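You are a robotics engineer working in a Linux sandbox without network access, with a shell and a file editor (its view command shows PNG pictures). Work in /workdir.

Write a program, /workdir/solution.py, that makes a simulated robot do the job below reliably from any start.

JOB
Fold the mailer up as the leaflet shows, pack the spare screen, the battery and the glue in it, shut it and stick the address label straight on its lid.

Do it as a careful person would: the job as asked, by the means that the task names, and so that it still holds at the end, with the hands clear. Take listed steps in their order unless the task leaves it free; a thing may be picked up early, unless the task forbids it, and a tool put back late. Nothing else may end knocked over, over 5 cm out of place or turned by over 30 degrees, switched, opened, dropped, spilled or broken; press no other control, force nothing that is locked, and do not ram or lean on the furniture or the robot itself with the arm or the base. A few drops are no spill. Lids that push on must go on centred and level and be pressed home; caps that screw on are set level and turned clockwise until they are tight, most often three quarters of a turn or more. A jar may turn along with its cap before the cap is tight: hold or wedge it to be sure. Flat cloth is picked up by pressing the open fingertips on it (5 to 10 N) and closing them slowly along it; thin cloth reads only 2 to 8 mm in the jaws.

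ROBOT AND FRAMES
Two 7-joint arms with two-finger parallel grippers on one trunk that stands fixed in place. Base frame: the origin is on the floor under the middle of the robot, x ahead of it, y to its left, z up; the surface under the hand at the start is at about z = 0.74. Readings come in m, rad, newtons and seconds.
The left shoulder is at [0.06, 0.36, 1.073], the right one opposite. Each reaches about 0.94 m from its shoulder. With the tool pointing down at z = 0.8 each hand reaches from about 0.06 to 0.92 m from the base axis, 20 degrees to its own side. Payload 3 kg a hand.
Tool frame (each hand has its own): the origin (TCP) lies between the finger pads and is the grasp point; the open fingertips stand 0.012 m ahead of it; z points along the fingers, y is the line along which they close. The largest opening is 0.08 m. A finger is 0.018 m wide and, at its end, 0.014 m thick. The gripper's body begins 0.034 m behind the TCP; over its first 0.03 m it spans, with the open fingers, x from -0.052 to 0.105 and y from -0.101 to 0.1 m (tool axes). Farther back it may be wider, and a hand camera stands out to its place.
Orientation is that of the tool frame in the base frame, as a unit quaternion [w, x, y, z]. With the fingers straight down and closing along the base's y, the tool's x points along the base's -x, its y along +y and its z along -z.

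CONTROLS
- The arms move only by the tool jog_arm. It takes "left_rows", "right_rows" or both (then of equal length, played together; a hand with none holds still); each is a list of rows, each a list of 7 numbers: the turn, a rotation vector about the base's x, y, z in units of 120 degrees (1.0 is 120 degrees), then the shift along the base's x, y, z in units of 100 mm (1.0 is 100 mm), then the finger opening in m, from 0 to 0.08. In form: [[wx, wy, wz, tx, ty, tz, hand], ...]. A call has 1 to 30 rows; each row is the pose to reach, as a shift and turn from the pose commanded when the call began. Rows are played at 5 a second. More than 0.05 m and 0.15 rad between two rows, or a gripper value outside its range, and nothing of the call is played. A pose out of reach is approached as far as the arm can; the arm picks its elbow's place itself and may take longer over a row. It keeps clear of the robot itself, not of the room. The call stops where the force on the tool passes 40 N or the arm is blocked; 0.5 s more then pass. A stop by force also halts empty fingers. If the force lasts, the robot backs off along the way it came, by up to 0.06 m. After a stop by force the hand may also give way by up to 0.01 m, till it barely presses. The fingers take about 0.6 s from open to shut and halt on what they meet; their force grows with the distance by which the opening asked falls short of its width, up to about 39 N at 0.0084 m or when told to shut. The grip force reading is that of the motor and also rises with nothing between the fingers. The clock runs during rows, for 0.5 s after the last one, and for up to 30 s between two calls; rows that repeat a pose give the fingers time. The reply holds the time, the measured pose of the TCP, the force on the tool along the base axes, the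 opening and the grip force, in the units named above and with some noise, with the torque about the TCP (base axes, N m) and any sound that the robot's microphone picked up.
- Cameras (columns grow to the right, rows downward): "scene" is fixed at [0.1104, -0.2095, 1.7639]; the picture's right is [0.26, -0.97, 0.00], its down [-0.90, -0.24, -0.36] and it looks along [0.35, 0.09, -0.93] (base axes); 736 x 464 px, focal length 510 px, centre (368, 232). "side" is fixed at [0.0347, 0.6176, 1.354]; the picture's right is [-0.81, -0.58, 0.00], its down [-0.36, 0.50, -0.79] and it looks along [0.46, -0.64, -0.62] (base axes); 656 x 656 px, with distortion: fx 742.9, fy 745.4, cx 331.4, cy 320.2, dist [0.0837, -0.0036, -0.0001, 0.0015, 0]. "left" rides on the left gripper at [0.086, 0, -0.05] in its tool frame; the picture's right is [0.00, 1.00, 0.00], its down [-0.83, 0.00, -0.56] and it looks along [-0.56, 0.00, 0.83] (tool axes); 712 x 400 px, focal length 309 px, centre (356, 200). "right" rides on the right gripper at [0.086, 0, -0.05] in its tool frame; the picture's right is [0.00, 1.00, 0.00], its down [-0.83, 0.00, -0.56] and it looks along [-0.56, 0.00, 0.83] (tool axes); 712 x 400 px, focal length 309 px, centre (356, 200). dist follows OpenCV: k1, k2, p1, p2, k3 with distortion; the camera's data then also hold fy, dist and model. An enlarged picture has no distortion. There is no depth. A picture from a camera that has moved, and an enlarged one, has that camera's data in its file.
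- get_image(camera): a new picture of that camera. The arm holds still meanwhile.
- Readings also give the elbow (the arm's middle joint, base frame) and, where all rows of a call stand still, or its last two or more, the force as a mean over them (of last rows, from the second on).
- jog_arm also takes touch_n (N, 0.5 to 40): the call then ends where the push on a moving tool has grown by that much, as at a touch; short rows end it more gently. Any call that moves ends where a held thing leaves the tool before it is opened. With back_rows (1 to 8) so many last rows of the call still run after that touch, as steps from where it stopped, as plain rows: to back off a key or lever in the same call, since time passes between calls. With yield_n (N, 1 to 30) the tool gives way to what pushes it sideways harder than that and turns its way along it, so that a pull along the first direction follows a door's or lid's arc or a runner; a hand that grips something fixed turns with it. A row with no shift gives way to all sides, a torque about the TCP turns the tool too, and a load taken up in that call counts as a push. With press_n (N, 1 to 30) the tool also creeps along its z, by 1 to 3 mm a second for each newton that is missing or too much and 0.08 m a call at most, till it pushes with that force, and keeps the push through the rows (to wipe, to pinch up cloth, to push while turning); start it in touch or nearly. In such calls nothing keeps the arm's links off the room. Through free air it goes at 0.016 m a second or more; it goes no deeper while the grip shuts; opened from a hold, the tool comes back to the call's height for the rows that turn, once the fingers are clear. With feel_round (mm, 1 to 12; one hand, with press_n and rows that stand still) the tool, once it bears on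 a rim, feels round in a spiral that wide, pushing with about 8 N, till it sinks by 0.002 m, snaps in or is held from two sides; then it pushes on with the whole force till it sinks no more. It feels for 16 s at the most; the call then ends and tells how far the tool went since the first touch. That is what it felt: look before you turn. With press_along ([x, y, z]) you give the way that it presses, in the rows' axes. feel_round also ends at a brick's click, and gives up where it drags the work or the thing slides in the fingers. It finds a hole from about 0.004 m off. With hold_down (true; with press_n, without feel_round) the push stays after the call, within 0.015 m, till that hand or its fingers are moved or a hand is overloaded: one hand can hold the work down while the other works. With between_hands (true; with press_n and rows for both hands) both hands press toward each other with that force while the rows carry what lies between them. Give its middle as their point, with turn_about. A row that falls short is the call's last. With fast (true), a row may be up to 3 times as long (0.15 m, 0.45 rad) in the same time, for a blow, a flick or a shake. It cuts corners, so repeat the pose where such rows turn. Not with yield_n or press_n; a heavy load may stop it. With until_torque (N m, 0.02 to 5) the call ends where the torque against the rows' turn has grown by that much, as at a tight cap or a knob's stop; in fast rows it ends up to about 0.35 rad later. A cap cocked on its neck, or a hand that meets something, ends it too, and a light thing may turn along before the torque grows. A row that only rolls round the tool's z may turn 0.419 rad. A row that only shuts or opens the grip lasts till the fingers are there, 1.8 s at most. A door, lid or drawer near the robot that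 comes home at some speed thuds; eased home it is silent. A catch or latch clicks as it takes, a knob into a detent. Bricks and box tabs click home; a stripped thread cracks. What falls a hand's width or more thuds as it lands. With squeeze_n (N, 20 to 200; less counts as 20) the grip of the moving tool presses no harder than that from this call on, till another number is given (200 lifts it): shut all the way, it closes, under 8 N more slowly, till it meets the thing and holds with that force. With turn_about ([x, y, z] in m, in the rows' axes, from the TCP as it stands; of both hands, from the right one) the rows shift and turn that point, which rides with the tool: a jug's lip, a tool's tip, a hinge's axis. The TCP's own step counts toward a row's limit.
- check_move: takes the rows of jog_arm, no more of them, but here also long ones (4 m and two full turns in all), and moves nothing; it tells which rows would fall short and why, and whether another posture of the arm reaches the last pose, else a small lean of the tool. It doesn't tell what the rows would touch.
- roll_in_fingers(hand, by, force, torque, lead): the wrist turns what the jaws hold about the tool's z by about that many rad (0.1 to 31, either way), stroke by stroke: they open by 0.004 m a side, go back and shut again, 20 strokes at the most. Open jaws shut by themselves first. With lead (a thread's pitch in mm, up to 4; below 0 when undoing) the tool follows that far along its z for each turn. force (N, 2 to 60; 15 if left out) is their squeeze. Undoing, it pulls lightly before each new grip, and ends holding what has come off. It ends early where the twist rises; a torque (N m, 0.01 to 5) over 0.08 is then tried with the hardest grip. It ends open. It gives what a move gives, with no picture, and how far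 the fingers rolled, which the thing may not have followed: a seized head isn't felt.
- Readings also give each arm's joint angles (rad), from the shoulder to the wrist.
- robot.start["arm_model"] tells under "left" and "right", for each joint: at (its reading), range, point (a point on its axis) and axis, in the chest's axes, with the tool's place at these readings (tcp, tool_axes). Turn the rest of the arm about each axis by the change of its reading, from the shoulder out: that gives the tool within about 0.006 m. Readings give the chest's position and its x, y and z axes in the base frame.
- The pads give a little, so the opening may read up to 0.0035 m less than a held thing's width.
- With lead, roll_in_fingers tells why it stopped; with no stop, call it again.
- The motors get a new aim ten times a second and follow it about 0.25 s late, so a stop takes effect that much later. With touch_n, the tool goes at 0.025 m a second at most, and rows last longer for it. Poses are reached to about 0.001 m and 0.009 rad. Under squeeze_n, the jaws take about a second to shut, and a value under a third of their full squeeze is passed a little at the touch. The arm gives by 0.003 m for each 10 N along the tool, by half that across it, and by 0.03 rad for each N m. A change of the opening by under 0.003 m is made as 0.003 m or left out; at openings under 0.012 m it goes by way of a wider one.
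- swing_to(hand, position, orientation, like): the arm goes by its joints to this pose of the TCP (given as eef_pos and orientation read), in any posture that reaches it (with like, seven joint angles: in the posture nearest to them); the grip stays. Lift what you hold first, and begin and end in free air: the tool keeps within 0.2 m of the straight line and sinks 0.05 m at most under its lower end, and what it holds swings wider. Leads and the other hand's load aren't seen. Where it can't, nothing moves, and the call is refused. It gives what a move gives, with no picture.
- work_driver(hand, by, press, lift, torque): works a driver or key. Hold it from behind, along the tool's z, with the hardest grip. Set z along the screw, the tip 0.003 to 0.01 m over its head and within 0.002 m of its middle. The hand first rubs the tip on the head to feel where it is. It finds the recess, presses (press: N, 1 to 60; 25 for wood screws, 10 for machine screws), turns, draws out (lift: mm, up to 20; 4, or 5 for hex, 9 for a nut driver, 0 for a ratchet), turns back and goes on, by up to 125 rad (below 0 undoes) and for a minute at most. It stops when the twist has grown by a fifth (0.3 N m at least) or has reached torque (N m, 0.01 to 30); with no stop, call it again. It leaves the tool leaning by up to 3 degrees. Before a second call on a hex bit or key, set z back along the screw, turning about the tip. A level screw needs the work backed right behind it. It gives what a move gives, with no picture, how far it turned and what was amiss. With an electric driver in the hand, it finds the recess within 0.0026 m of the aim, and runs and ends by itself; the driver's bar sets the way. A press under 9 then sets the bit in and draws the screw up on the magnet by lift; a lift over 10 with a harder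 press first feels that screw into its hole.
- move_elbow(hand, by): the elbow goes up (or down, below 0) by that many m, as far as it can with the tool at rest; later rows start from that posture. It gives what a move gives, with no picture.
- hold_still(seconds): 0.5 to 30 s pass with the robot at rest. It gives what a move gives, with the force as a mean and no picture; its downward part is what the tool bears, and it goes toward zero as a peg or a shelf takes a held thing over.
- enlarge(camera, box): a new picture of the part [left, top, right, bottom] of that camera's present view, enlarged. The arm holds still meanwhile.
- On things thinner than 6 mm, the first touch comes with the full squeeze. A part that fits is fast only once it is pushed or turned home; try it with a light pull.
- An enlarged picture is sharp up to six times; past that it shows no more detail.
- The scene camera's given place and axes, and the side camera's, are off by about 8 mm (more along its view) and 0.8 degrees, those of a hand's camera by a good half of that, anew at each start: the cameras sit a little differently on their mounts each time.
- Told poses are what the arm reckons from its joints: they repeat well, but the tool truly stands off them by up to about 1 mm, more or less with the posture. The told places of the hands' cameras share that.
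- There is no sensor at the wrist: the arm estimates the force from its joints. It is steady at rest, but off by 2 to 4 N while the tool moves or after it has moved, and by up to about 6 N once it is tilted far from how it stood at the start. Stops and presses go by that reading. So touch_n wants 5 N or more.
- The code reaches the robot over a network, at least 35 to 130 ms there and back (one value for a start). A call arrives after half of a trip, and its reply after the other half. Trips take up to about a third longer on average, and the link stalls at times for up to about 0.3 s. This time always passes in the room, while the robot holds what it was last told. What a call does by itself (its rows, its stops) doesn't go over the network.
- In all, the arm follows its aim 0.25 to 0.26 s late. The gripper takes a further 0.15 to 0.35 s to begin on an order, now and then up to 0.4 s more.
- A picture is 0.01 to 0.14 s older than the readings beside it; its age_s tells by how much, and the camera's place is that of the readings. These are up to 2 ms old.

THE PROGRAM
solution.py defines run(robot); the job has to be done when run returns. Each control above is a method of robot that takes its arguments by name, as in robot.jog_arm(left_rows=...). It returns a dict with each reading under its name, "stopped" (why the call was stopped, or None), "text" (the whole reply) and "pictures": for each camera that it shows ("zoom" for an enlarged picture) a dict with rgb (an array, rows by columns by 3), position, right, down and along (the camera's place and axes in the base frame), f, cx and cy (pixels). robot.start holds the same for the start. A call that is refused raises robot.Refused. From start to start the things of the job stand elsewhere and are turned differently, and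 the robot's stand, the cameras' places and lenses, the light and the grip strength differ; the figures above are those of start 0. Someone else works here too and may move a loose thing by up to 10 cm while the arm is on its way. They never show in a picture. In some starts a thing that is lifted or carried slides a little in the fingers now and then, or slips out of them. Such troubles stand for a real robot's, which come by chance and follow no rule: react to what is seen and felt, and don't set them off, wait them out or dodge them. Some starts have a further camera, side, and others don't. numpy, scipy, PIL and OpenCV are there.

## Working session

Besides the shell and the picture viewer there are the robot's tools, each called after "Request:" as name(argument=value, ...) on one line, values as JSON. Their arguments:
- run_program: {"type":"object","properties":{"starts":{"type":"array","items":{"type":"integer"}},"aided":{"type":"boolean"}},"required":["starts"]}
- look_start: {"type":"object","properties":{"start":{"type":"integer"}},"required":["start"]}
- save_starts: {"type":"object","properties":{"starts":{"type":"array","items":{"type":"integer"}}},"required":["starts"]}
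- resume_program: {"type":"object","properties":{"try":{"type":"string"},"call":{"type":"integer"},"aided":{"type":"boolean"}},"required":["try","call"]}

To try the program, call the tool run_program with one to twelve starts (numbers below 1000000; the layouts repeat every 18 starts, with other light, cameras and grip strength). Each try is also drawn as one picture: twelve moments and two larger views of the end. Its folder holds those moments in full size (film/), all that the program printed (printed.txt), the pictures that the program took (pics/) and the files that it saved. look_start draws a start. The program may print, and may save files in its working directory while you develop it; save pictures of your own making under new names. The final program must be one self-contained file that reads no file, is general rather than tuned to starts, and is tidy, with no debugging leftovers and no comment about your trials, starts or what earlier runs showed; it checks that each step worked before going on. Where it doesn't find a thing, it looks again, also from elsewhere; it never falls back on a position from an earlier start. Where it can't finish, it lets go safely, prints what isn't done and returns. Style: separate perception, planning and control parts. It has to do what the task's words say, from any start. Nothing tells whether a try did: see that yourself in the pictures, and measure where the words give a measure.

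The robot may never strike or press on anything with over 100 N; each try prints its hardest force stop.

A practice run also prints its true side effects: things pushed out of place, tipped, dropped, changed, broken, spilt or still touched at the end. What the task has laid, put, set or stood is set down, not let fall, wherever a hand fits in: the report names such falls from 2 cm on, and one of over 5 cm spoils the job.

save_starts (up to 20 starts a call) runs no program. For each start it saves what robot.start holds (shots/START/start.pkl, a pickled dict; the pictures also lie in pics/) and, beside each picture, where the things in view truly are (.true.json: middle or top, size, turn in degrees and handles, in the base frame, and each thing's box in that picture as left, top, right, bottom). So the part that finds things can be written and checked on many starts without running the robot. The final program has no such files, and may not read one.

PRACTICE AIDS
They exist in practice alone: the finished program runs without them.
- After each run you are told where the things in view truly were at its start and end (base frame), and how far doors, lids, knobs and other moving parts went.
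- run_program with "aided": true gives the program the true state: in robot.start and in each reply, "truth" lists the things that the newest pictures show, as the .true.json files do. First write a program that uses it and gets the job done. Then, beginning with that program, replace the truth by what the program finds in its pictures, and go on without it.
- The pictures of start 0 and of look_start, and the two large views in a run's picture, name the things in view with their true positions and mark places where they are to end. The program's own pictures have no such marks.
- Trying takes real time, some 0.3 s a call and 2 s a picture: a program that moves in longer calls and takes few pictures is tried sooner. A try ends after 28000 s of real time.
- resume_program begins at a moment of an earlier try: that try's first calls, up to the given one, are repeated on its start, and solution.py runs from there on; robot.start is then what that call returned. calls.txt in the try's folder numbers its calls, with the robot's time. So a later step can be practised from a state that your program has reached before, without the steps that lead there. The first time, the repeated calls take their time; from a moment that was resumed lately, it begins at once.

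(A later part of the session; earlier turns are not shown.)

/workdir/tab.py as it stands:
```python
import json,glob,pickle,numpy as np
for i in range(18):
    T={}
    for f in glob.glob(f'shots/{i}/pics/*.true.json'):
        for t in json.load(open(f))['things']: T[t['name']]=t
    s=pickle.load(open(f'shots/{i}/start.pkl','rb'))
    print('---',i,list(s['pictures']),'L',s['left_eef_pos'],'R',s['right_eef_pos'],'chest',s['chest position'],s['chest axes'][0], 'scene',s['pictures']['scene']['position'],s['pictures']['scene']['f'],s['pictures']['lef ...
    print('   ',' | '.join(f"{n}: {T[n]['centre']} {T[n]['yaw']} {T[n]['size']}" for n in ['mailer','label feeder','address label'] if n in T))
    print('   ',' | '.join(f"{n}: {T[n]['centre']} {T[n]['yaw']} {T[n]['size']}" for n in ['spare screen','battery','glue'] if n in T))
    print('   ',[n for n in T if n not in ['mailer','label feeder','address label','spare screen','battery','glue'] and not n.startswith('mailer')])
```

View /tmp/m.png

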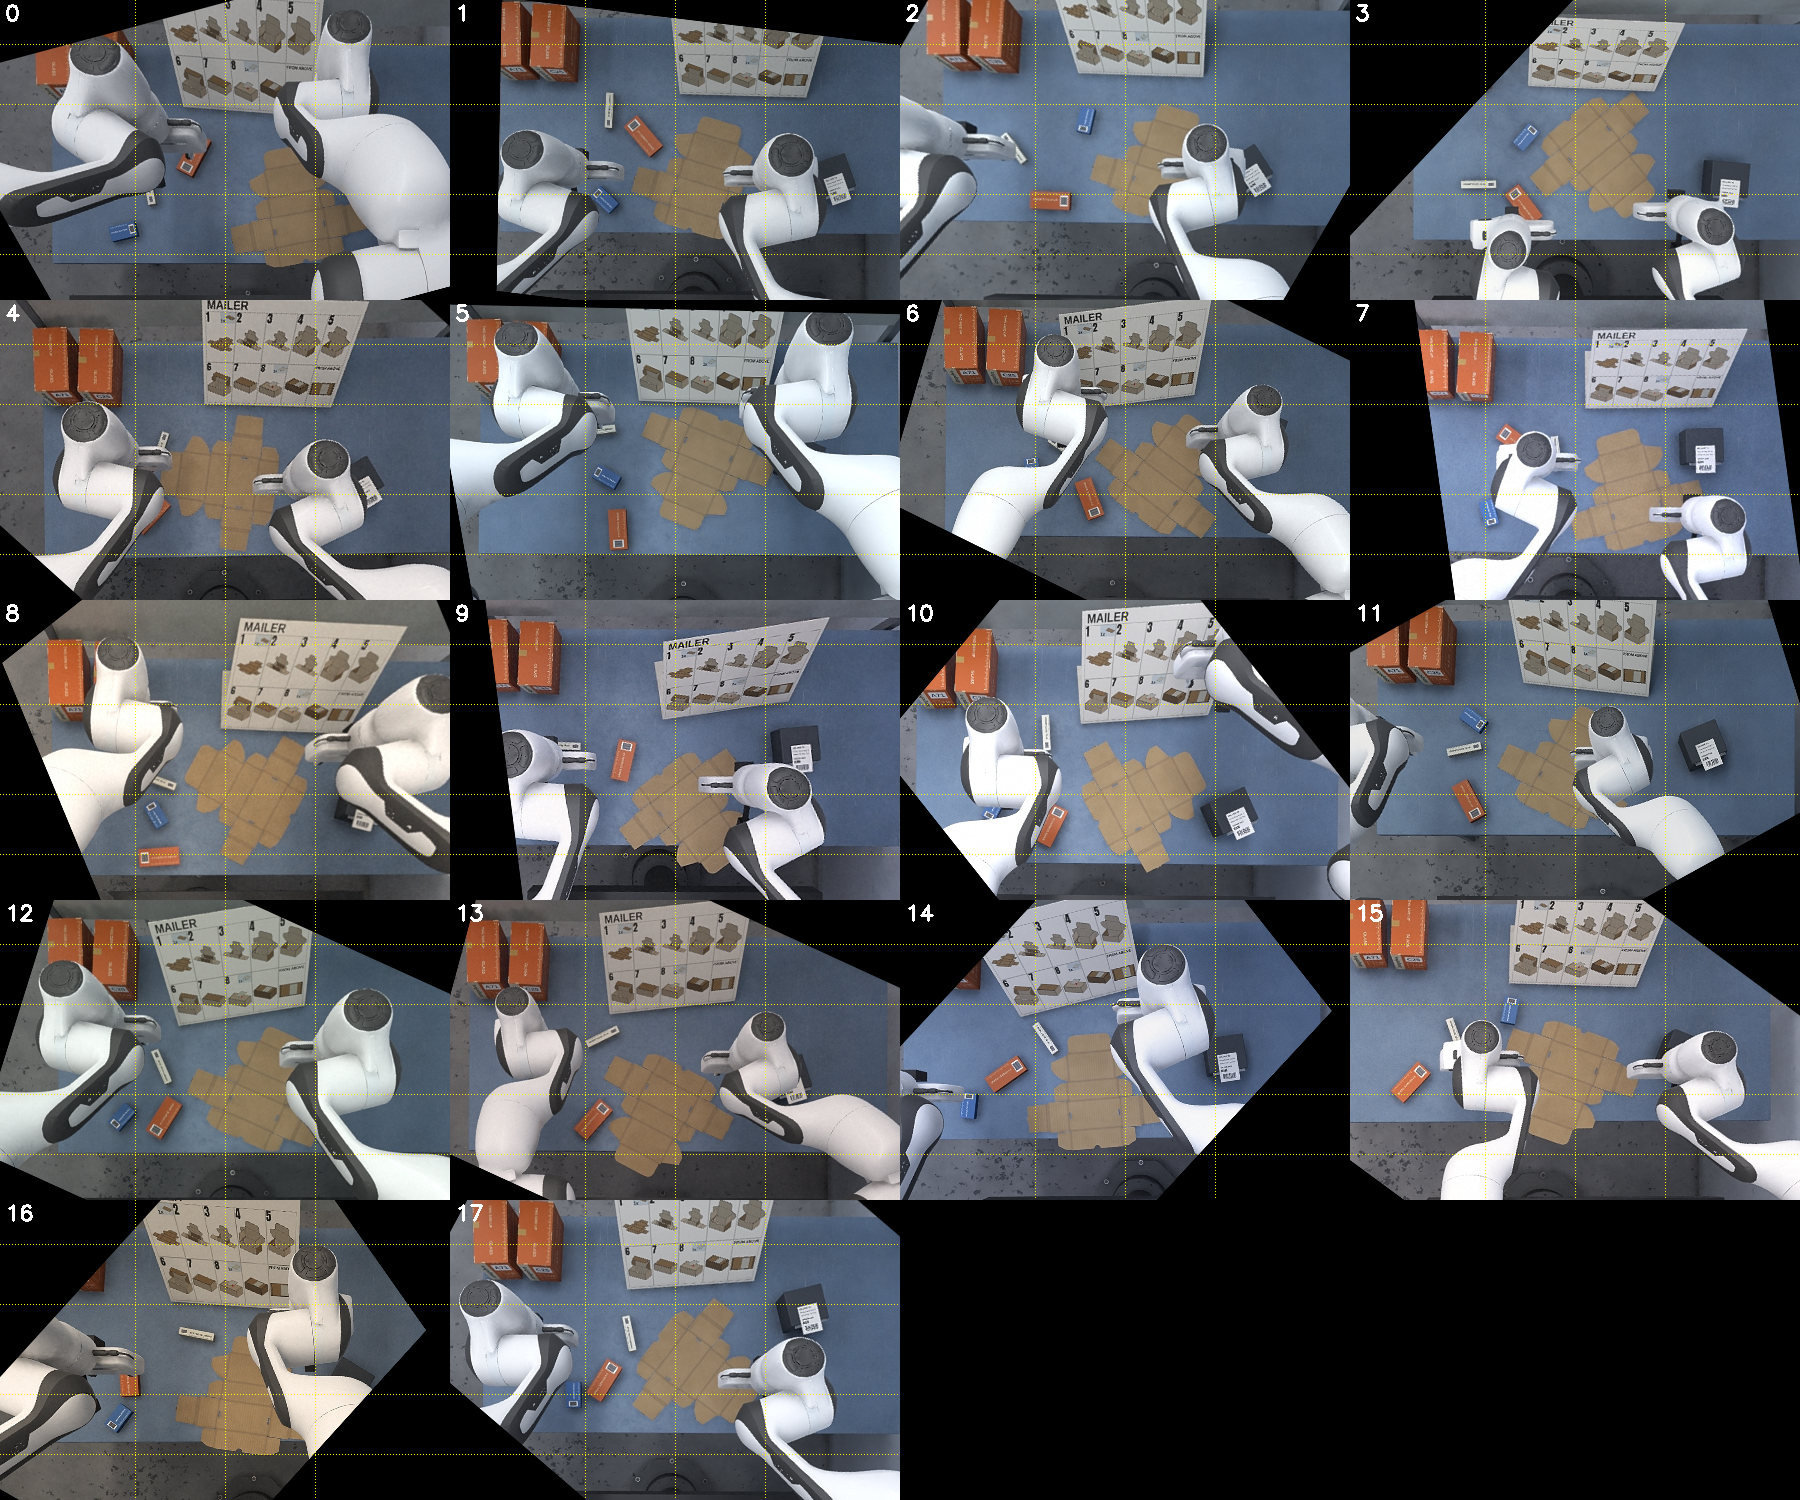

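```bash
cd /workdir && ls && ls dev runs && cat dev/lib0.py && cat dev/e18.py
```

```text
dev
geo.py
last.sh
mont.py
pics
rect.py
runs
shots
solution.py
start0
survey.py
tab.py
dev:
e1.py
e10.py
e11.py
e12.py
e13.py
e14.py
e15.py
e16.py
e17.py
e18.py
e2.py
e3.py
e4.py
e5.py
e6.py
e7.py
e8.py
e9.py
lib0.py

runs:
002_start13
003_start0
004_start1
005_start1
006_start1
007_start1
008_start1
009_start1
010_start1
011_start1
012_start1
013_start1
014_start1
015_start1
016_start1
017_start1
018_start1
019_start8
020_start8
021_start8
022_start8
023_start8
024_start8
025_start8
026_start8
027_start8
028_start8
029_start8
import numpy as np, time, pickle, os
from scipy.spatial.transform import Rotation as Rot
from PIL import Image
np.set_printoptions(precision=4, suppress=True, linewidth=200)
HANDS=('left','right')
_log=open('log.txt','w',buffering=1)
import builtins
def print(*a,**k): builtins.print(*a,**k,file=_log)
SHORT={'front wall':'F','back wall':'B','lid':'LID','tuck flap':'T'}
for _s in ('left','right'):
    for _n,_k in (('front ear','fe'),('back ear','be'),('outer wall','ow'),('wall top','top'),('inner wall','iw'),('lid wing','wing')): SHORT[_s+' '+_n]=_s[0].upper()+_k
def unit(v):
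    v=np.asarray(v,float); return v/np.linalg.norm(v)
def rotv(v): return Rot.from_rotvec(v).as_matrix()
def rz(a): return rotv([0,0,a])
def frame(z,y=None,x=None):
    z=unit(z)
    if y is not None:
        y=np.asarray(y,float); y=unit(y-z*(y@z)); x=np.cross(y,z)
    else:
        x=np.asarray(x,float); x=unit(x-z*(x@z)); y=np.cross(z,x)
    return np.c_[x,y,z]
def qmat(q): return Rot.from_quat([q[1],q[2],q[3],q[0]]).as_matrix()
class Rig:
    def __init__(s,robot):
        s.robot=robot; s.last=robot.start; s.n=0; s.cmd={}
        if 'left_eef_pos' not in s.last: s.note(robot.hold_still(seconds=0.5))
        for h in HANDS: s.sync(h); s.cmd[h][2]=min(0.08,max(0,s.last[h+'_opening']))
    def note(s,r):
        s.n+=1
        if 'left_eef_pos' in r: s.last=r
        s.reply=r
        return r
    def pose(s,h): return np.array(s.last[h+'_eef_pos']),qmat(s.last[h+'_orientation'])
    def force(s,h): return np.array(s.last[h+'_contact_force'])
    def sync(s,h):
        p,R=s.pose(h); s.cmd[h]=[p,R,s.cmd[h][2] if h in s.cmd else 0.08]
    def rows(s,h,path):
        p0,R0,_=s.cmd[h]
        return [[*map(float,Rot.from_matrix(R@R0.T).as_rotvec()/np.radians(120)),*map(float,(p-p0)/0.1),float(g)] for p,R,g in path]
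    def play(s,paths,**kw):
        n=max(len(p) for p in paths.values())
        paths={h:list(p)+[p[-1]]*(n-len(p)) for h,p in paths.items()}
        for i in range(0,n,30):
            r=s.note(s.robot.jog_arm(**{h+'_rows':s.rows(h,p[i:i+30]) for h,p in paths.items()},**kw))
            for h,p in paths.items(): s.cmd[h]=list(p[i:i+30][-1])
            if r['stopped']:
                print('STOP',s.n,r['stopped'])
                for h in paths: s.sync(h)
                return r
        return r
    def line(s,h,*wps,step=0.04,turn=0.13):
        out=[];cur=s.cmd[h]
        for w in wps:
            p=cur[0] if w[0] is None else np.asarray(w[0],float); R=cur[1] if len(w)<2 or w[1] is None else w[1]; g=cur[2] if len(w)<3 or w[2] is None else w[2]
            st=w[3] if len(w)>3 else step
            rv=Rot.from_matrix(R@cur[1].T).as_rotvec()
            n=max(1,int(np.ceil(max(np.linalg.norm(p-cur[0])/st,np.linalg.norm(rv)/turn)-1e-9)))
            out+=[(cur[0]+(p-cur[0])*k/n,rotv(rv*k/n)@cur[1],g) for k in range(1,n+1)]
            cur=[p,R,g]
        return out
    def go(s,h,*wps,step=0.04,**kw): return s.play({h:s.line(h,*wps,step=step)},**kw)
    def free(s,h):
        want=list(s.cmd[h]); p,R=s.pose(h)
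        if np.linalg.norm(p-want[0])>0.0015 or np.linalg.norm(Rot.from_matrix(R@want[1].T).as_rotvec())>0.012:
            s.sync(h); s.go(h,want)
    def show(s,tag=''):
        t=f'#{s.n} t={s.last["time_s"]} {tag}'
        for h in HANDS:
            p,R=s.pose(h)
            t+=f' | {h[0]} e{np.linalg.norm(p-s.cmd[h][0])*1000:.1f}/{np.degrees(np.linalg.norm(Rot.from_matrix(R@s.cmd[h][1].T).as_rotvec())):.1f} F'+','.join(f'{f:.0f}' for f in s.force(h))
        print(t,'|',angles(s.last))
        base=('time_s','left_','right_','chest','left joints allow','right joints allow')
        for l in s.last['text'].split('\n'):
            if not l.startswith(base+('stops so far',)): print('     >',l[:150])
    def pic(s,cam): return s.note(s.robot.get_image(camera=cam))['pictures'][cam]
    def zoom(s,cam,P,size):
        c=s.cams[cam]
        d=np.asarray(P)-c['position']; z=d@c['along']
        u=c['cx']+c['f']*(d@c['right'])/z; v=c['cy']+c['f']*(d@c['down'])/z
        H,W=c['rgb'].shape[:2]; hh=c['f']*size/z/2; hw=hh*W/H
        u=np.clip(u,hw,W-hw); v=np.clip(v,hh,H-hh)
        return s.note(s.robot.enlarge(camera=cam,box=[int(u-hw),int(v-hh),int(u+hw),int(v+hh)]))['pictures']['zoom']
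def truth(r): return {t['name']:t for t in r.get('truth',[])}
def angles(r):
    T=truth(r)
    m=T.get('mailer')
    return (f"box {m['centre']} {m['yaw']} tilt {m['tilt']} " if m else '')+' '.join(f"{SHORT[n[7:]]}={t['now']:.0f}" for n,t in sorted(T.items()) if 'now' in t and abs(t['now'])>0.5)
def run(robot):
    g=Rig(robot); g.cams=pickle.load(open('/workdir/shots/8/start.pkl','rb'))['pictures']
    def locate():
        nonlocal c,M,ex,ey,ez
        m=truth(g.last)['mailer']; c=np.array(m['centre']); c[2]=0.74; M=rz(np.radians(m['yaw'])); ex,ey,ez=M.T
    c=M=ex=ey=ez=None; locate()
    W=lambda x,y,z: c+M@np.array([x,y,z])/1000
    A=lambda n: truth(g.last)['mailer '+n]['now']
    h='right'; Y=22
    g.play({k:g.line(k,(g.cmd[k][0]+[0,0,0.12],)) for k in HANDS})
    for k in HANDS: g.free(k)
    locate()
    def pad(x,zz,psi,op=0.08):  # lean inward by psi; lower edge of the outer pad
        t=np.radians(psi); z=np.sin(t)*ex-np.cos(t)*ez; u=np.cos(t)*ex+np.sin(t)*ez
        return (W(x,Y,zz)-0.012*z-op/2*u,frame(z,x=-ey),op)
    t=np.radians(20); RL=frame(np.sin(t)*ex-np.cos(t)*ez,x=-ex); hh=12*np.cos(t)+9*np.sin(t)+3
    g.play({'left':g.line('left',(W(-150,Y,150),RL,0),(W(-150,Y,hh+8),)),'right':g.line('right',pad(235,150,-3),pad(230,8,-3))}); g.show()
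    g.play({'left':g.line('left',(W(-150,Y,hh-7),),step=0.004),'right':g.line('right',pad(226,0.6,-2.5),step=0.004)}); g.show('hold')
    for x in (223,221,219,217):
        g.go(h,pad(x,0.6,-2.5)); g.show(x)
    def arc(th,r,down=0,pre=0):
        t=np.radians(th); x=157+(r-pre)*np.cos(t)+1*np.sin(t); z=1.5+(r-pre)*np.sin(t)-1*np.cos(t)-down
        return pad(x,z,np.degrees(np.arcsin((z-3.3)/94)))
    g.play({h:[arc(a,65,0,5) for a in (4,10,17,24,31)]}); g.show('stage 1')
    g.go(h,arc(31,65,0,-2),arc(20,70,0,-4),pad(228,0.8,-2.5),pad(219,0.8,-2.5),step=0.006); g.show('regrab')
    g.go(h,*[arc(a,65,9,3) for a in range(14,85,7)],*[arc(a,54) for a in range(90,151,7)]); g.show('sweep')
    g.zoom('side',W(150,0,30),0.25)
    p,R,o=pad(118,26,0,0.08); g.go(h,pad(120,26,10),pad(118,13,3),step=0.005); g.show('flat')
    g.zoom('side',W(150,0,30),0.25)
    g.note(robot.hold_still(seconds=12))
    g.go(h,pad(125,40,0),pad(150,65,0),pad(190,80,0)); g.show('released')
    g.zoom('side',W(150,0,30),0.25)
```

```bash
cd /workdir && python3 tab.py; cat shots/0/pics/000_scene.true.json | head -c 6000
```

```text
--- 0 ['scene', 'right', 'left', 'side'] L [0.4812, 0.0633, 1.0219] R [0.5578, -0.3124, 0.9875] chest [0.0, 0.0001, 1.073] [1.0, 0.0004, 0.0] scene [ 0.1104 -0.2095  1.7639] 510.3 309.0 (400, 712, 3)
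    mailer: [0.383, -0.259, 0.741] -79.0 [0.176, 0.098, 0.003] | label feeder: [0.598, -0.463, 0.777] -72.0 [0.12, 0.118, 0.075] | address label: [0.559, -0.475, 0.815] -72.0 [0.06, 0.085, 0.0]
    spare screen: [0.617, 0.084, 0.748] 152.0 [0.132, 0.058, 0.016] | battery: [0.368, 0.312, 0.748] -76.0 [0.085, 0.048, 0.016] | glue: [0.512, 0.228, 0.749] -170.0 [0.115, 0.024, 0.018]
    []
--- 1 ['scene', 'right', 'left', 'side'] L [0.5147, 0.1907, 1.0012] R [0.4969, -0.2514, 1.0454] chest [0.0001, -0.0, 1.0731] [1.0, 0.0004, 0.0] scene [ 0.3881 -0.148   1.8269] 532.3 309.0 (400, 712, 3)
    mailer: [0.484, -0.069, 0.741] -106.0 [0.176, 0.098, 0.003] | address label: [0.508, -0.504, 0.815] -70.0 [0.06, 0.085, 0.0]
    spare screen: [0.687, 0.115, 0.748] 41.0 [0.132, 0.058, 0.016] | battery: [0.476, 0.242, 0.748] 47.0 [0.085, 0.048, 0.016] | glue: [0.771, 0.228, 0.749] 178.0 [0.115, 0.024, 0.018]
    []
--- 2 ['scene', 'right', 'left', 'side'] L [0.5557, 0.2773, 1.0778] R [0.5342, -0.2332, 0.9872] chest [-0.0001, 0.0001, 1.073] [1.0, 0.0004, 0.0] scene [ 0.3757 -0.2141  1.8037] 351.5 309.0 (400, 712, 3)
    mailer: [0.545, -0.087, 0.741] -106.0 [0.176, 0.098, 0.003] | label feeder: [0.587, -0.379, 0.777] -57.0 [0.12, 0.118, 0.075] | address label: [0.553, -0.402, 0.815] -57.0 [0.06, 0.085, 0.0]
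    spare screen: [0.489, 0.268, 0.748] -91.0 [0.132, 0.058, 0.016] | battery: [0.759, 0.155, 0.748] 168.0 [0.085, 0.048, 0.016] | glue: [0.662, 0.393, 0.749] 37.0 [0.115, 0.024, 0.018]
    []
--- 3 ['scene', 'right', 'left', 'side'] L [0.4786, 0.2096, 1.0833] R [0.5185, -0.1907, 1.06] chest [-0.0, -0.0, 1.0729] [1.0, 0.0, 0.0] scene [0.6664 0.1662 2.1847] 554.1 309.0 (400, 712, 3)
    mailer: [0.685, -0.036, 0.741] 130.0 [0.176, 0.098, 0.003] | address label: [0.53, -0.467, 0.815] -95.0 [0.06, 0.085, 0.0]
    spare screen: [0.485, 0.183, 0.748] 38.0 [0.132, 0.058, 0.016] | battery: [0.709, 0.174, 0.748] -41.0 [0.085, 0.048, 0.016] | glue: [0.554, 0.331, 0.749] -89.0 [0.115, 0.024, 0.018]
    []
--- 4 ['scene', 'right', 'left', 'side'] L [0.5405, 0.2285, 1.0271] R [0.4888, -0.1599, 0.9825] chest [-0.0001, -0.0, 1.0729] [1.0, 0.0004, 0.0] scene [0.333  0.0218 1.8047] 349.2 309.0 (400, 712, 3)
    mailer: [0.56, -0.055, 0.741] -9.0 [0.176, 0.098, 0.003] | address label: [0.508, -0.436, 0.815] -61.0 [0.06, 0.085, 0.0]
    spare screen: [0.46, 0.245, 0.748] 136.0 [0.132, 0.058, 0.016] | battery: [0.589, 0.327, 0.748] 67.0 [0.085, 0.048, 0.016] | glue: [0.672, 0.209, 0.749] -19.0 [0.115, 0.024, 0.018]
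    []
--- 5 ['scene', 'right', 'left', 'side'] L [0.6303, 0.2239, 0.986] R [0.6121, -0.2695, 1.0372] chest [0.0002, 0.0001, 1.073] [1.0, 0.0, 0.0] scene [ 0.2293 -0.073   1.7784] 484.2 309.0 (400, 712, 3)
    mailer: [0.67, -0.112, 0.741] 68.0 [0.176, 0.098, 0.003] | label feeder: [0.616, -0.401, 0.777] -112.0 [0.12, 0.118, 0.075] | address label: [0.578, -0.385, 0.815] -112.0 [0.06, 0.085, 0.0]
    spare screen: [0.399, 0.184, 0.748] -177.0 [0.132, 0.058, 0.016] | battery: [0.572, 0.224, 0.748] 61.0 [0.085, 0.048, 0.016] | glue: [0.724, 0.252, 0.749] 98.0 [0.115, 0.024, 0.018]
    []
--- 6 ['scene', 'right', 'left', 'side'] L [0.6372, 0.1807, 1.079] R [0.58, -0.2338, 1.0114] chest [-0.0, -0.0, 1.073] [1.0, 0.0004, 0.0] scene [0.2119 0.1187 2.0989] 637.4 309.0 (400, 712, 3)
    mailer: [0.531, -0.107, 0.741] -126.0 [0.176, 0.098, 0.003] | address label: [0.657, -0.429, 0.815] -108.0 [0.06, 0.085, 0.0]
    spare screen: [0.491, 0.115, 0.748] -160.0 [0.132, 0.058, 0.016] | battery: [0.584, 0.305, 0.748] 9.0 [0.085, 0.048, 0.016] | glue: [0.658, 0.202, 0.749] 57.0 [0.115, 0.024, 0.018]
    []
--- 7 ['scene', 'right', 'left', 'side'] L [0.5772, 0.1275, 1.0638] R [0.4534, -0.2588, 1.034] chest [0.0, 0.0, 1.0728] [1.0, 0.0, 0.0] scene [0.4665 0.0984 2.1626] 585.7 309.0 (400, 712, 3)
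    mailer: [0.464, -0.197, 0.741] -74.0 [0.176, 0.098, 0.003] | address label: [0.627, -0.396, 0.815] -88.0 [0.06, 0.085, 0.0]
    spare screen: [0.684, 0.207, 0.748] 54.0 [0.132, 0.058, 0.016] | battery: [0.449, 0.296, 0.748] -163.0 [0.085, 0.048, 0.016] | glue: [0.647, 0.075, 0.749] -172.0 [0.115, 0.024, 0.018]
    []
--- 8 ['scene', 'right', 'left', 'side'] L [0.5903, 0.2476, 0.9776] R [0.4968, -0.2462, 1.0293] chest [0.0, 0.0001, 1.073] [1.0, 0.0004, 0.0] scene [0.2327 0.1679 1.7728] 383.3 309.0 (400, 712, 3)
    mailer: [0.467, -0.15, 0.741] -29.0 [0.176, 0.098, 0.003] | label feeder: [0.442, -0.459, 0.777] -104.0 [0.12, 0.118, 0.075] | address label: [0.402, -0.449, 0.815] -104.0 [0.06, 0.085, 0.0]
    spare screen: [0.279, 0.196, 0.748] 94.0 [0.132, 0.058, 0.016] | battery: [0.417, 0.206, 0.748] 31.0 [0.085, 0.048, 0.016] | glue: [0.527, 0.197, 0.749] -110.0 [0.115, 0.024, 0.018]
    ['sealed ampelvo carton']
--- 9 ['scene', 'right', 'left', 'side'] L [0.5823, 0.3214, 1.0653] R [0.5328, -0.1139, 1.0117] chest [0.0002, 0.0, 1.0729] [1.0, 0.0004, 0.0] scene [0.5559 0.1385 1.8211] 369.3 309.0 (400, 712, 3)
    mailer: [0.473, -0.015, 0.741] 127.0 [0.176, 0.098, 0.003] | address label: [0.606, -0.382, 0.815] -84.0 [0.06, 0.085, 0.0]
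    spare screen: [0.601, 0.174, 0.748] -12.0 [0.132, 0.058, 0.016] | battery: [0.47, 0.315, 0.748] 137.0 [0.085, 0.048, 0.016] | glue: [0.648, 0.372, 0.749] -92.0 [0.115, 0.024, 0.018]
    []
--- 10 ['scene', 'right', 'left', 'side'] L [0.4739, 0.3387, 0.9954] R [0.6723, -0.1327, 1.055] chest [-0.0001, 0.0, 1.0729] [1.0, 0.0, 0.0] scene [0.1867 0.2081 1.8314] 484.9 309.0 (400, 712, 3)
    mailer: [0.455, 0.001, 0.741] -151.0 [0.176, 0.098, 0.003] | address label: [0.389, -0.336, 0.815] -65.0 [0.06, 0.085, 0.0]
    spare screen: [0.39, 0.249, 0.748] -26.0 [0.132, 0.058, 0.016] | battery: [0.448, 0.439, 0.748] 153.0 [0.085, 0.048, 0.016] | glue: [0.692, 0.268, 0.749] -177.0 [0.115, 0.024, 0.018]
    []
--- 11 ['scene', 'right', 'left', 'side'] L [0.5219, 0.4511, 1.0695] R [0.5005, -0.116, 1.0035] chest [0.0002, 0.0001, 1.073] [1.0, 0.0004, 0.0] scene [ 0.1112 -0.1893  2.1411] 637.4 309.0 (400, 712, 3)
    mailer: [0.534, 0.073, 0.741] -117.0 [0.176, 0.098, 0.003] | address label: [0.608, -0.403, 0.815] -68.0 [0.06, 0.085, 0.0]
    spare screen: [0.478, 0.383, 0.748] -152.0 [0.132, 0.058, 0.016] | battery: [0.749, 0.369, 0.748] -127.0 [0.085, 0.048, 0.016] | glue: [0.65, 0.398, 0.749] -78.0 [0.115, 0.024, 0.018]
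    []
--- 12 ['scene', 'right', 'left', 'side'] L [0.5971, 0.2356, 0.993] R [0.5208, -0.2393, 1.0448] chest [0.0001, 0.0, 1.0732] [1.0, 0.0, 0.0] scene [ 0.3069 -0.0565  1.7979] 449.0 309.0 (400, 712, 3)
    mailer: [0.465, -0.097, 0.741] -114.0 [0.176, 0.098, 0.003] | address label: [0.615, -0.414, 0.815] -86.0 [0.06, 0.085, 0.0]
    spare screen: [0.432, 0.197, 0.748] 148.0 [0.132, 0.058, 0.016] | battery: [0.435, 0.334, 0.748] 138.0 [0.085, 0.048, 0.016] | glue: [0.598, 0.205, 0.749] 23.0 [0.115, 0.024, 0.018]
    []
--- 13 ['scene', 'right', 'left', 'side'] L [0.5481, 0.4039, 0.9939] R [0.5047, -0.1313, 0.9778] chest [-0.0001, 0.0002, 1.073] [1.0, 0.0, 0.0] scene [0.108  0.1563 2.1388] 637.4 309.0 (400, 712, 3)
    mailer: [0.496, 0.03, 0.741] 63.0 [0.176, 0.098, 0.003] | label feeder: [0.547, -0.347, 0.777] -72.0 [0.12, 0.118, 0.075] | address label: [0.508, -0.359, 0.815] -72.0 [0.06, 0.085, 0.0]
    spare screen: [0.421, 0.281, 0.748] -41.0 [0.132, 0.058, 0.016] | battery: [0.619, 0.418, 0.748] -108.0 [0.085, 0.048, 0.016] | glue: [0.695, 0.252, 0.749] -63.0 [0.115, 0.024, 0.018]
    []
--- 14 ['scene', 'right', 'left', 'side'] L [0.482, 0.44, 1.0421] R [0.6518, -0.1186, 1.0624] chest [-0.0002, 0.0, 1.073] [1.0, 0.0, 0.0] scene [ 0.3992 -0.1107  1.8484] 566.2 309.0 (400, 712, 3)
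    mailer: [0.449, 0.106, 0.741] -86.0 [0.176, 0.098, 0.003] | label feeder: [0.628, -0.32, 0.777] -82.0 [0.12, 0.118, 0.075] | address label: [0.588, -0.326, 0.815] -82.0 [0.06, 0.085, 0.0]
    spare screen: [0.583, 0.398, 0.748] -55.0 [0.132, 0.058, 0.016] | battery: [0.48, 0.523, 0.748] -6.0 [0.085, 0.048, 0.016] | glue: [0.7, 0.265, 0.749] -145.0 [0.115, 0.024, 0.018]
    []
--- 15 ['scene', 'right', 'left', 'side'] L [0.5335, 0.3215, 1.0371] R [0.5152, -0.1559, 1.0191] chest [0.0001, -0.0, 1.073] [1.0, 0.0, 0.0] scene [0.283  0.3383 2.1762] 555.1 309.0 (400, 712, 3)
    mailer: [0.611, 0.008, 0.741] 71.0 [0.176, 0.098, 0.003] | label feeder: [0.625, -0.33, 0.777] -112.0 [0.12, 0.118, 0.075] | address label: [0.587, -0.315, 0.815] -112.0 [0.06, 0.085, 0.0]
    spare screen: [0.547, 0.543, 0.748] -43.0 [0.132, 0.058, 0.016] | battery: [0.782, 0.215, 0.748] -11.0 [0.085, 0.048, 0.016] | glue: [0.699, 0.396, 0.749] -160.0 [0.115, 0.024, 0.018]
    []
--- 16 ['scene', 'right', 'left', 'side'] L [0.5077, 0.1785, 1.0409] R [0.6103, -0.2867, 0.9935] chest [0.0001, 0.0001, 1.073] [1.0, 0.0, 0.0] scene [ 0.2871 -0.2582  1.7542] 582.8 309.0 (400, 712, 3)
    mailer: [0.447, -0.078, 0.741] -98.0 [0.176, 0.098, 0.003] | label feeder: [0.545, -0.416, 0.777] -121.0 [0.12, 0.118, 0.075] | address label: [0.511, -0.395, 0.815] -121.0 [0.06, 0.085, 0.0]
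    spare screen: [0.584, 0.296, 0.748] 4.0 [0.132, 0.058, 0.016] | battery: [0.446, 0.33, 0.748] 143.0 [0.085, 0.048, 0.016] | glue: [0.721, 0.075, 0.749] 79.0 [0.115, 0.024, 0.018]
    []
--- 17 ['scene', 'right', 'left', 'side'] L [0.5907, 0.3559, 0.9836] R [0.494, -0.184, 0.9825] chest [0.0001, -0.0001, 1.0731] [1.0, 0.0004, 0.0] scene [0.3651 0.0496 1.789 ] 390.6 309.0 (400, 712, 3)
    mailer: [0.612, -0.018, 0.741] 143.0 [0.176, 0.098, 0.003] | address label: [0.722, -0.404, 0.815] -76.0 [0.06, 0.085, 0.0]
    spare screen: [0.541, 0.242, 0.748] -32.0 [0.132, 0.058, 0.016] | battery: [0.493, 0.343, 0.748] -179.0 [0.085, 0.048, 0.016] | glue: [0.694, 0.16, 0.749] 12.0 [0.115, 0.024, 0.018]
    []
{"time_s": 0.0, "things": [{"name": "mailer", "centre": [0.383, -0.259, 0.741], "size": [0.176, 0.098, 0.003], "yaw": -79.0, "tilt": 0, "foot_top_z": [0.74, 0.743], "box": [376, 268, 465, 323]}, {"name": "spare screen", "centre": [0.617, 0.084, 0.748], "size": [0.132, 0.058, 0.016], "yaw": 152.0, "tilt": 0, "foot_top_z": [0.74, 0.756], "box": [264, 140, 325, 185]}, {"name": "mailer inside", "top": [0.387, -0.258, 0.743], "size": [0.132, 0.071], "yaw": -79.0}, {"name": "battery", "centre": [0.368, 0.312, 0.748], "size": [0.085, 0.048, 0.016], "yaw": -76.0, "tilt": 0, "foot_top_z": [0.74, 0.756], "box": [131, 219, 178, 244]}, {"name": "glue", "centre": [0.512, 0.228, 0.749], "size": [0.115, 0.024, 0.018], "yaw": -170.0, "tilt": 0, "foot_top_z": [0.74, 0.758], "box": [206, 185, 224, 208]}, {"name": "address label", "centre": [0.559, -0.475, 0.815], "size": [0.06, 0.085, 0.0], "yaw": -72.0, "tilt": 0, "foot_top_z": [0.814, 0.816]}, {"name": "mailer right lid wing", "centre": [0.56, -0.327, 0.741], "handles": [[0.573, -0.35, 0.741]], "moves": "turns", "axis": [-0.98, -0.19, 0.0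], "pivot": [0.554, -0.304, 0.741], "now": 0.0, "shut_open": [90.0, 0.0], "box": [460, 224, 477, 244]}, {"name": "mailer right back ear", "centre": [0.482, -0.348, 0.741], "handles": [[0.481, -0.364, 0.741]], "moves": "turns", "axis": [-0.98, -0.19, 0.0], "pivot": [0.48, -0.327, 0.741], "now": 0.0, "shut_open": [90.0, 0.0], "box": [464, 246, 486, 275]}, {"name": "mailer lid", "centre": [0.542, -0.228, 0.741], "moves": "turns", "axis": [0.19, -0.98, 0.0], "pivot": [0.495, -0.237, 0.741], "now": -0.0, "shut_open": [90.0, 0.0], "box": [386, 199, 460, 245]}, {"name": "label feeder", "centre": [0.598, -0.463, 0.777], "size": [0.12, 0.118, 0.075], "yaw": -72.0, "tilt": 0, "foot_top_z": [0.74, 0.815]}, {"name": "mailer tuck flap", "centre": [0.616, -0.214, 0.741], "handles": [[0.637, -0.21, 0.741]], "moves": "turns", "axis": [0.19, -0.98, 0.0], "pivot": [0.588, -0.219, 0.741], "now": -0.0, "shut_open": [90.0, 0.0], "box": [391, 176, 446, 203]}, {"name": "mailer back wall", "centre": [0.463, -0.243, 0.741], "moves": "turns", "axis": [0.19, -0.98, 0.0], "pivot": [0.431, -0.25, 0.741], "now": -0.0, "shut_open": [90.0, 0.0], "box": [381, 239, 464, 275]}, {"name": "mailer right outer wall", "centre": [0.406, -0.378, 0.741], "moves": "turns", "axis": [-0.98, -0.19, 0.0], "pivot": [0.4, -0.346, 0.741], "now": -0.0, "shut_open": [90.0, 0.0], "box": [465, 274, 499, 326]}, {"name": "mailer right wall top", "centre": [0.413, -0.413, 0.741], "moves": "turns", "axis": [-0.98, -0.19, 0.0], "pivot": [0.412, -0.409, 0.741], "now": -0.0, "shut_open": [90.0, 0.0], "box": [497, 278, 501, 324]}, {"name": "mailer left lid wing", "centre": [0.522, -0.13, 0.741], "handles": [[0.526, -0.104, 0.741]], "moves": "turns", "axis": [0.98, 0.19, 0.0], "pivot": [0.525, -0.153, 0.741], "now": 0.0, "shut_open":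 [90.0, 0.0], "box": [362, 202, 389, 238]}, {"name": "mailer right inner wall", "centre": [0.419, -0.447, 0.741], "handles": [[0.424, -0.471, 0.741]], "moves": "turns", "axis": [-0.98, -0.19, 0.0], "pivot": [0.413, -0.416, 0.741], "now": -0.0, "shut_open": [90.0, 0.0], "box": [500, 279, 532, 325]}]}
```

View /workdir/start0/pics/000_scene.png

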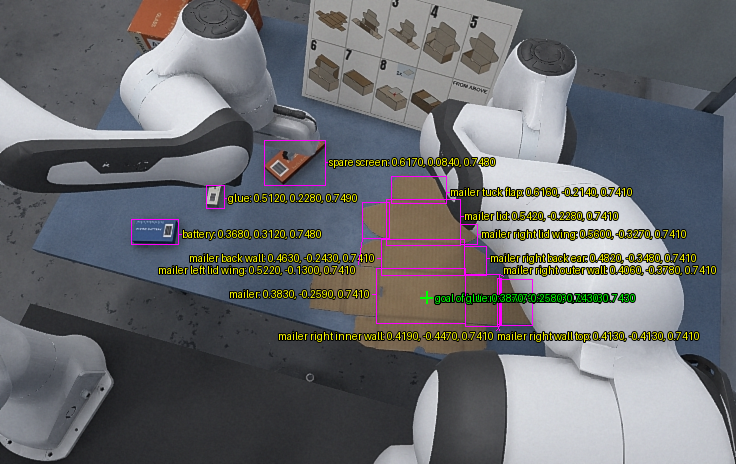

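```bash
cd /workdir && ls runs/002_start13/pics runs/003_start0/pics runs/029_start8/pics runs/028_start8/pics pics; ls /tmp/*.png 2>/dev/null | head -50; cat geo.py rect.py mont.py last.sh
```

```text
pics:
m.png
m2.png
rect.png
scene_a.png
scene_b.png

runs/002_start13/pics:
000_left.json
000_left.png
000_right.json
000_right.png
000_scene.json
000_scene.png
000_side.json
000_side.png
001_zoom.json
001_zoom.png
002_zoom.json
002_zoom.png
003_zoom.json
003_zoom.png
004_zoom.json
004_zoom.png
007_side.json
007_side.png

runs/003_start0/pics:
000_left.json
000_left.png
000_right.json
000_right.png
000_scene.json
000_scene.png
000_side.json
000_side.png
002_zoom.json
002_zoom.png
003_zoom.json
003_zoom.png
004_zoom.json
004_zoom.png
005_zoom.json
005_zoom.png
006_zoom.json
006_zoom.png
009_zoom.json
009_zoom.png
010_zoom.json
010_zoom.png
012_zoom.json
012_zoom.png
013_zoom.json
013_zoom.png
016_zoom.json
016_zoom.png
017_zoom.json
017_zoom.png

runs/029_start8/pics:
123_zoom.json
123_zoom.png
125_zoom.json
125_zoom.png
129_zoom.json
129_zoom.png
/tmp/m.png
import json,glob,numpy as np,collections
D=collections.defaultdict(list)
for i in range(18):
    T={}
    for f in glob.glob(f'shots/{i}/pics/*.true.json'):
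        for t in json.load(open(f))['things']: T[t['name']]=t
    m=T['mailer'];a=np.radians(m['yaw']);R=np.array([[np.cos(a),-np.sin(a)],[np.sin(a),np.cos(a)]]);c=np.array(m['centre'][:2])
    for n,t in T.items():
        if n.startswith('mailer') and 'pivot' in t:
            D[n].append(np.r_[R.T@(np.array(t['pivot'][:2])-c),R.T@(np.array(t['centre'][:2])-c),R.T@(np.array(t['handles'][0][:2])-c) if 'handles' in t else [0,0]])
for n in sorted(D): print(n,len(D[n]),np.round(np.mean(D[n],0)*1000,1),np.round(np.std(D[n],0)*1000,1))
import json,numpy as np,cv2
R='runs/003_start0/pics/'
a=np.radians(-79);M=np.array([[np.cos(a),-np.sin(a),0],[np.sin(a),np.cos(a),0],[0,0,1]]);c=np.array([0.383,-0.259,0.743])
s=3.0
xs=np.arange(-250,250,1/s);ys=np.arange(290,-140,-1/s)
X,Y=np.meshgrid(xs,ys);P=np.stack([X,Y,0*X],-1)/1000@M.T+c
out=None
for k in range(2,7):
    cam=json.load(open(R+f'{k:03d}_zoom.json'));im=cv2.imread(R+f'{k:03d}_zoom.png')
    d=P-cam['position'];z=d@cam['along'];u=cam['cx']+cam['f']*(d@cam['right'])/z-.5;v=cam['cy']+cam['f']*(d@cam['down'])/z-.5
    w=cv2.remap(im,u.astype('f4'),v.astype('f4'),cv2.INTER_LINEAR)
    ok=(u>2)&(u<733)&(v>2)&(v<461)
    if out is None: out=w
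    else: out[ok]=w[ok]
cv2.imwrite('pics/rect.png',out)
m=((out[...,2].astype(int)-out[...,0])>15).astype('u1')
cs,h=cv2.findContours(m,cv2.RETR_CCOMP,cv2.CHAIN_APPROX_NONE)
for C in cs:
    if cv2.contourArea(C)>300:
        A=cv2.approxPolyDP(C,1.8,True)[:,0]
        Q=np.c_[xs[A[:,0]],ys[A[:,1]]]
        print(cv2.contourArea(C)/s/s,[tuple(map(float,np.round(q,1))) for q in Q])
import sys,glob
from PIL import Image,ImageDraw
# mont.py out cols width files...
out,cols,w=sys.argv[1],int(sys.argv[2]),int(sys.argv[3]); fs=sys.argv[4:]
ims=[Image.open(f).convert('RGB') for f in fs]
ims=[im.resize((w,int(im.height*w/im.width)),Image.LANCZOS) for im in ims]
rows=[ims[i:i+cols] for i in range(0,len(ims),cols)]
M=Image.new('RGB',(w*cols,sum(max(i.height for i in r) for r in rows)));y=0;k=0
for r in rows:
    for j,im in enumerate(r):
        ImageDraw.Draw(im).text((3,3),fs[k].split('/')[-1][:-4],fill=(255,255,0));k+=1
        M.paste(im,(j*w,y))
    y+=max(i.height for i in r)
M.save(out)
#!/bin/bash
R=$(ls -d /workdir/runs/* | tail -1); echo $R; sed "s/box \[[^]]*\] //" $R/log.txt; tail -15 $R/printed.txtls: cannot access 'runs/028_start8/pics': No such file or directory
```

View /workdir/start0/pics/000_side.png

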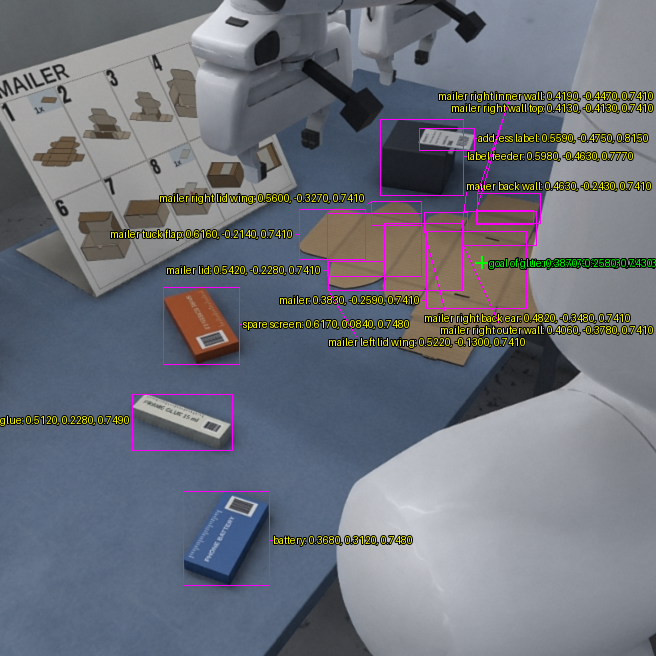

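```bash
cd /workdir && python3 mont.py /tmp/m.png 2 900 runs/002_start13/pics/00[1-4]_zoom.png
```

```text
(no output)
```

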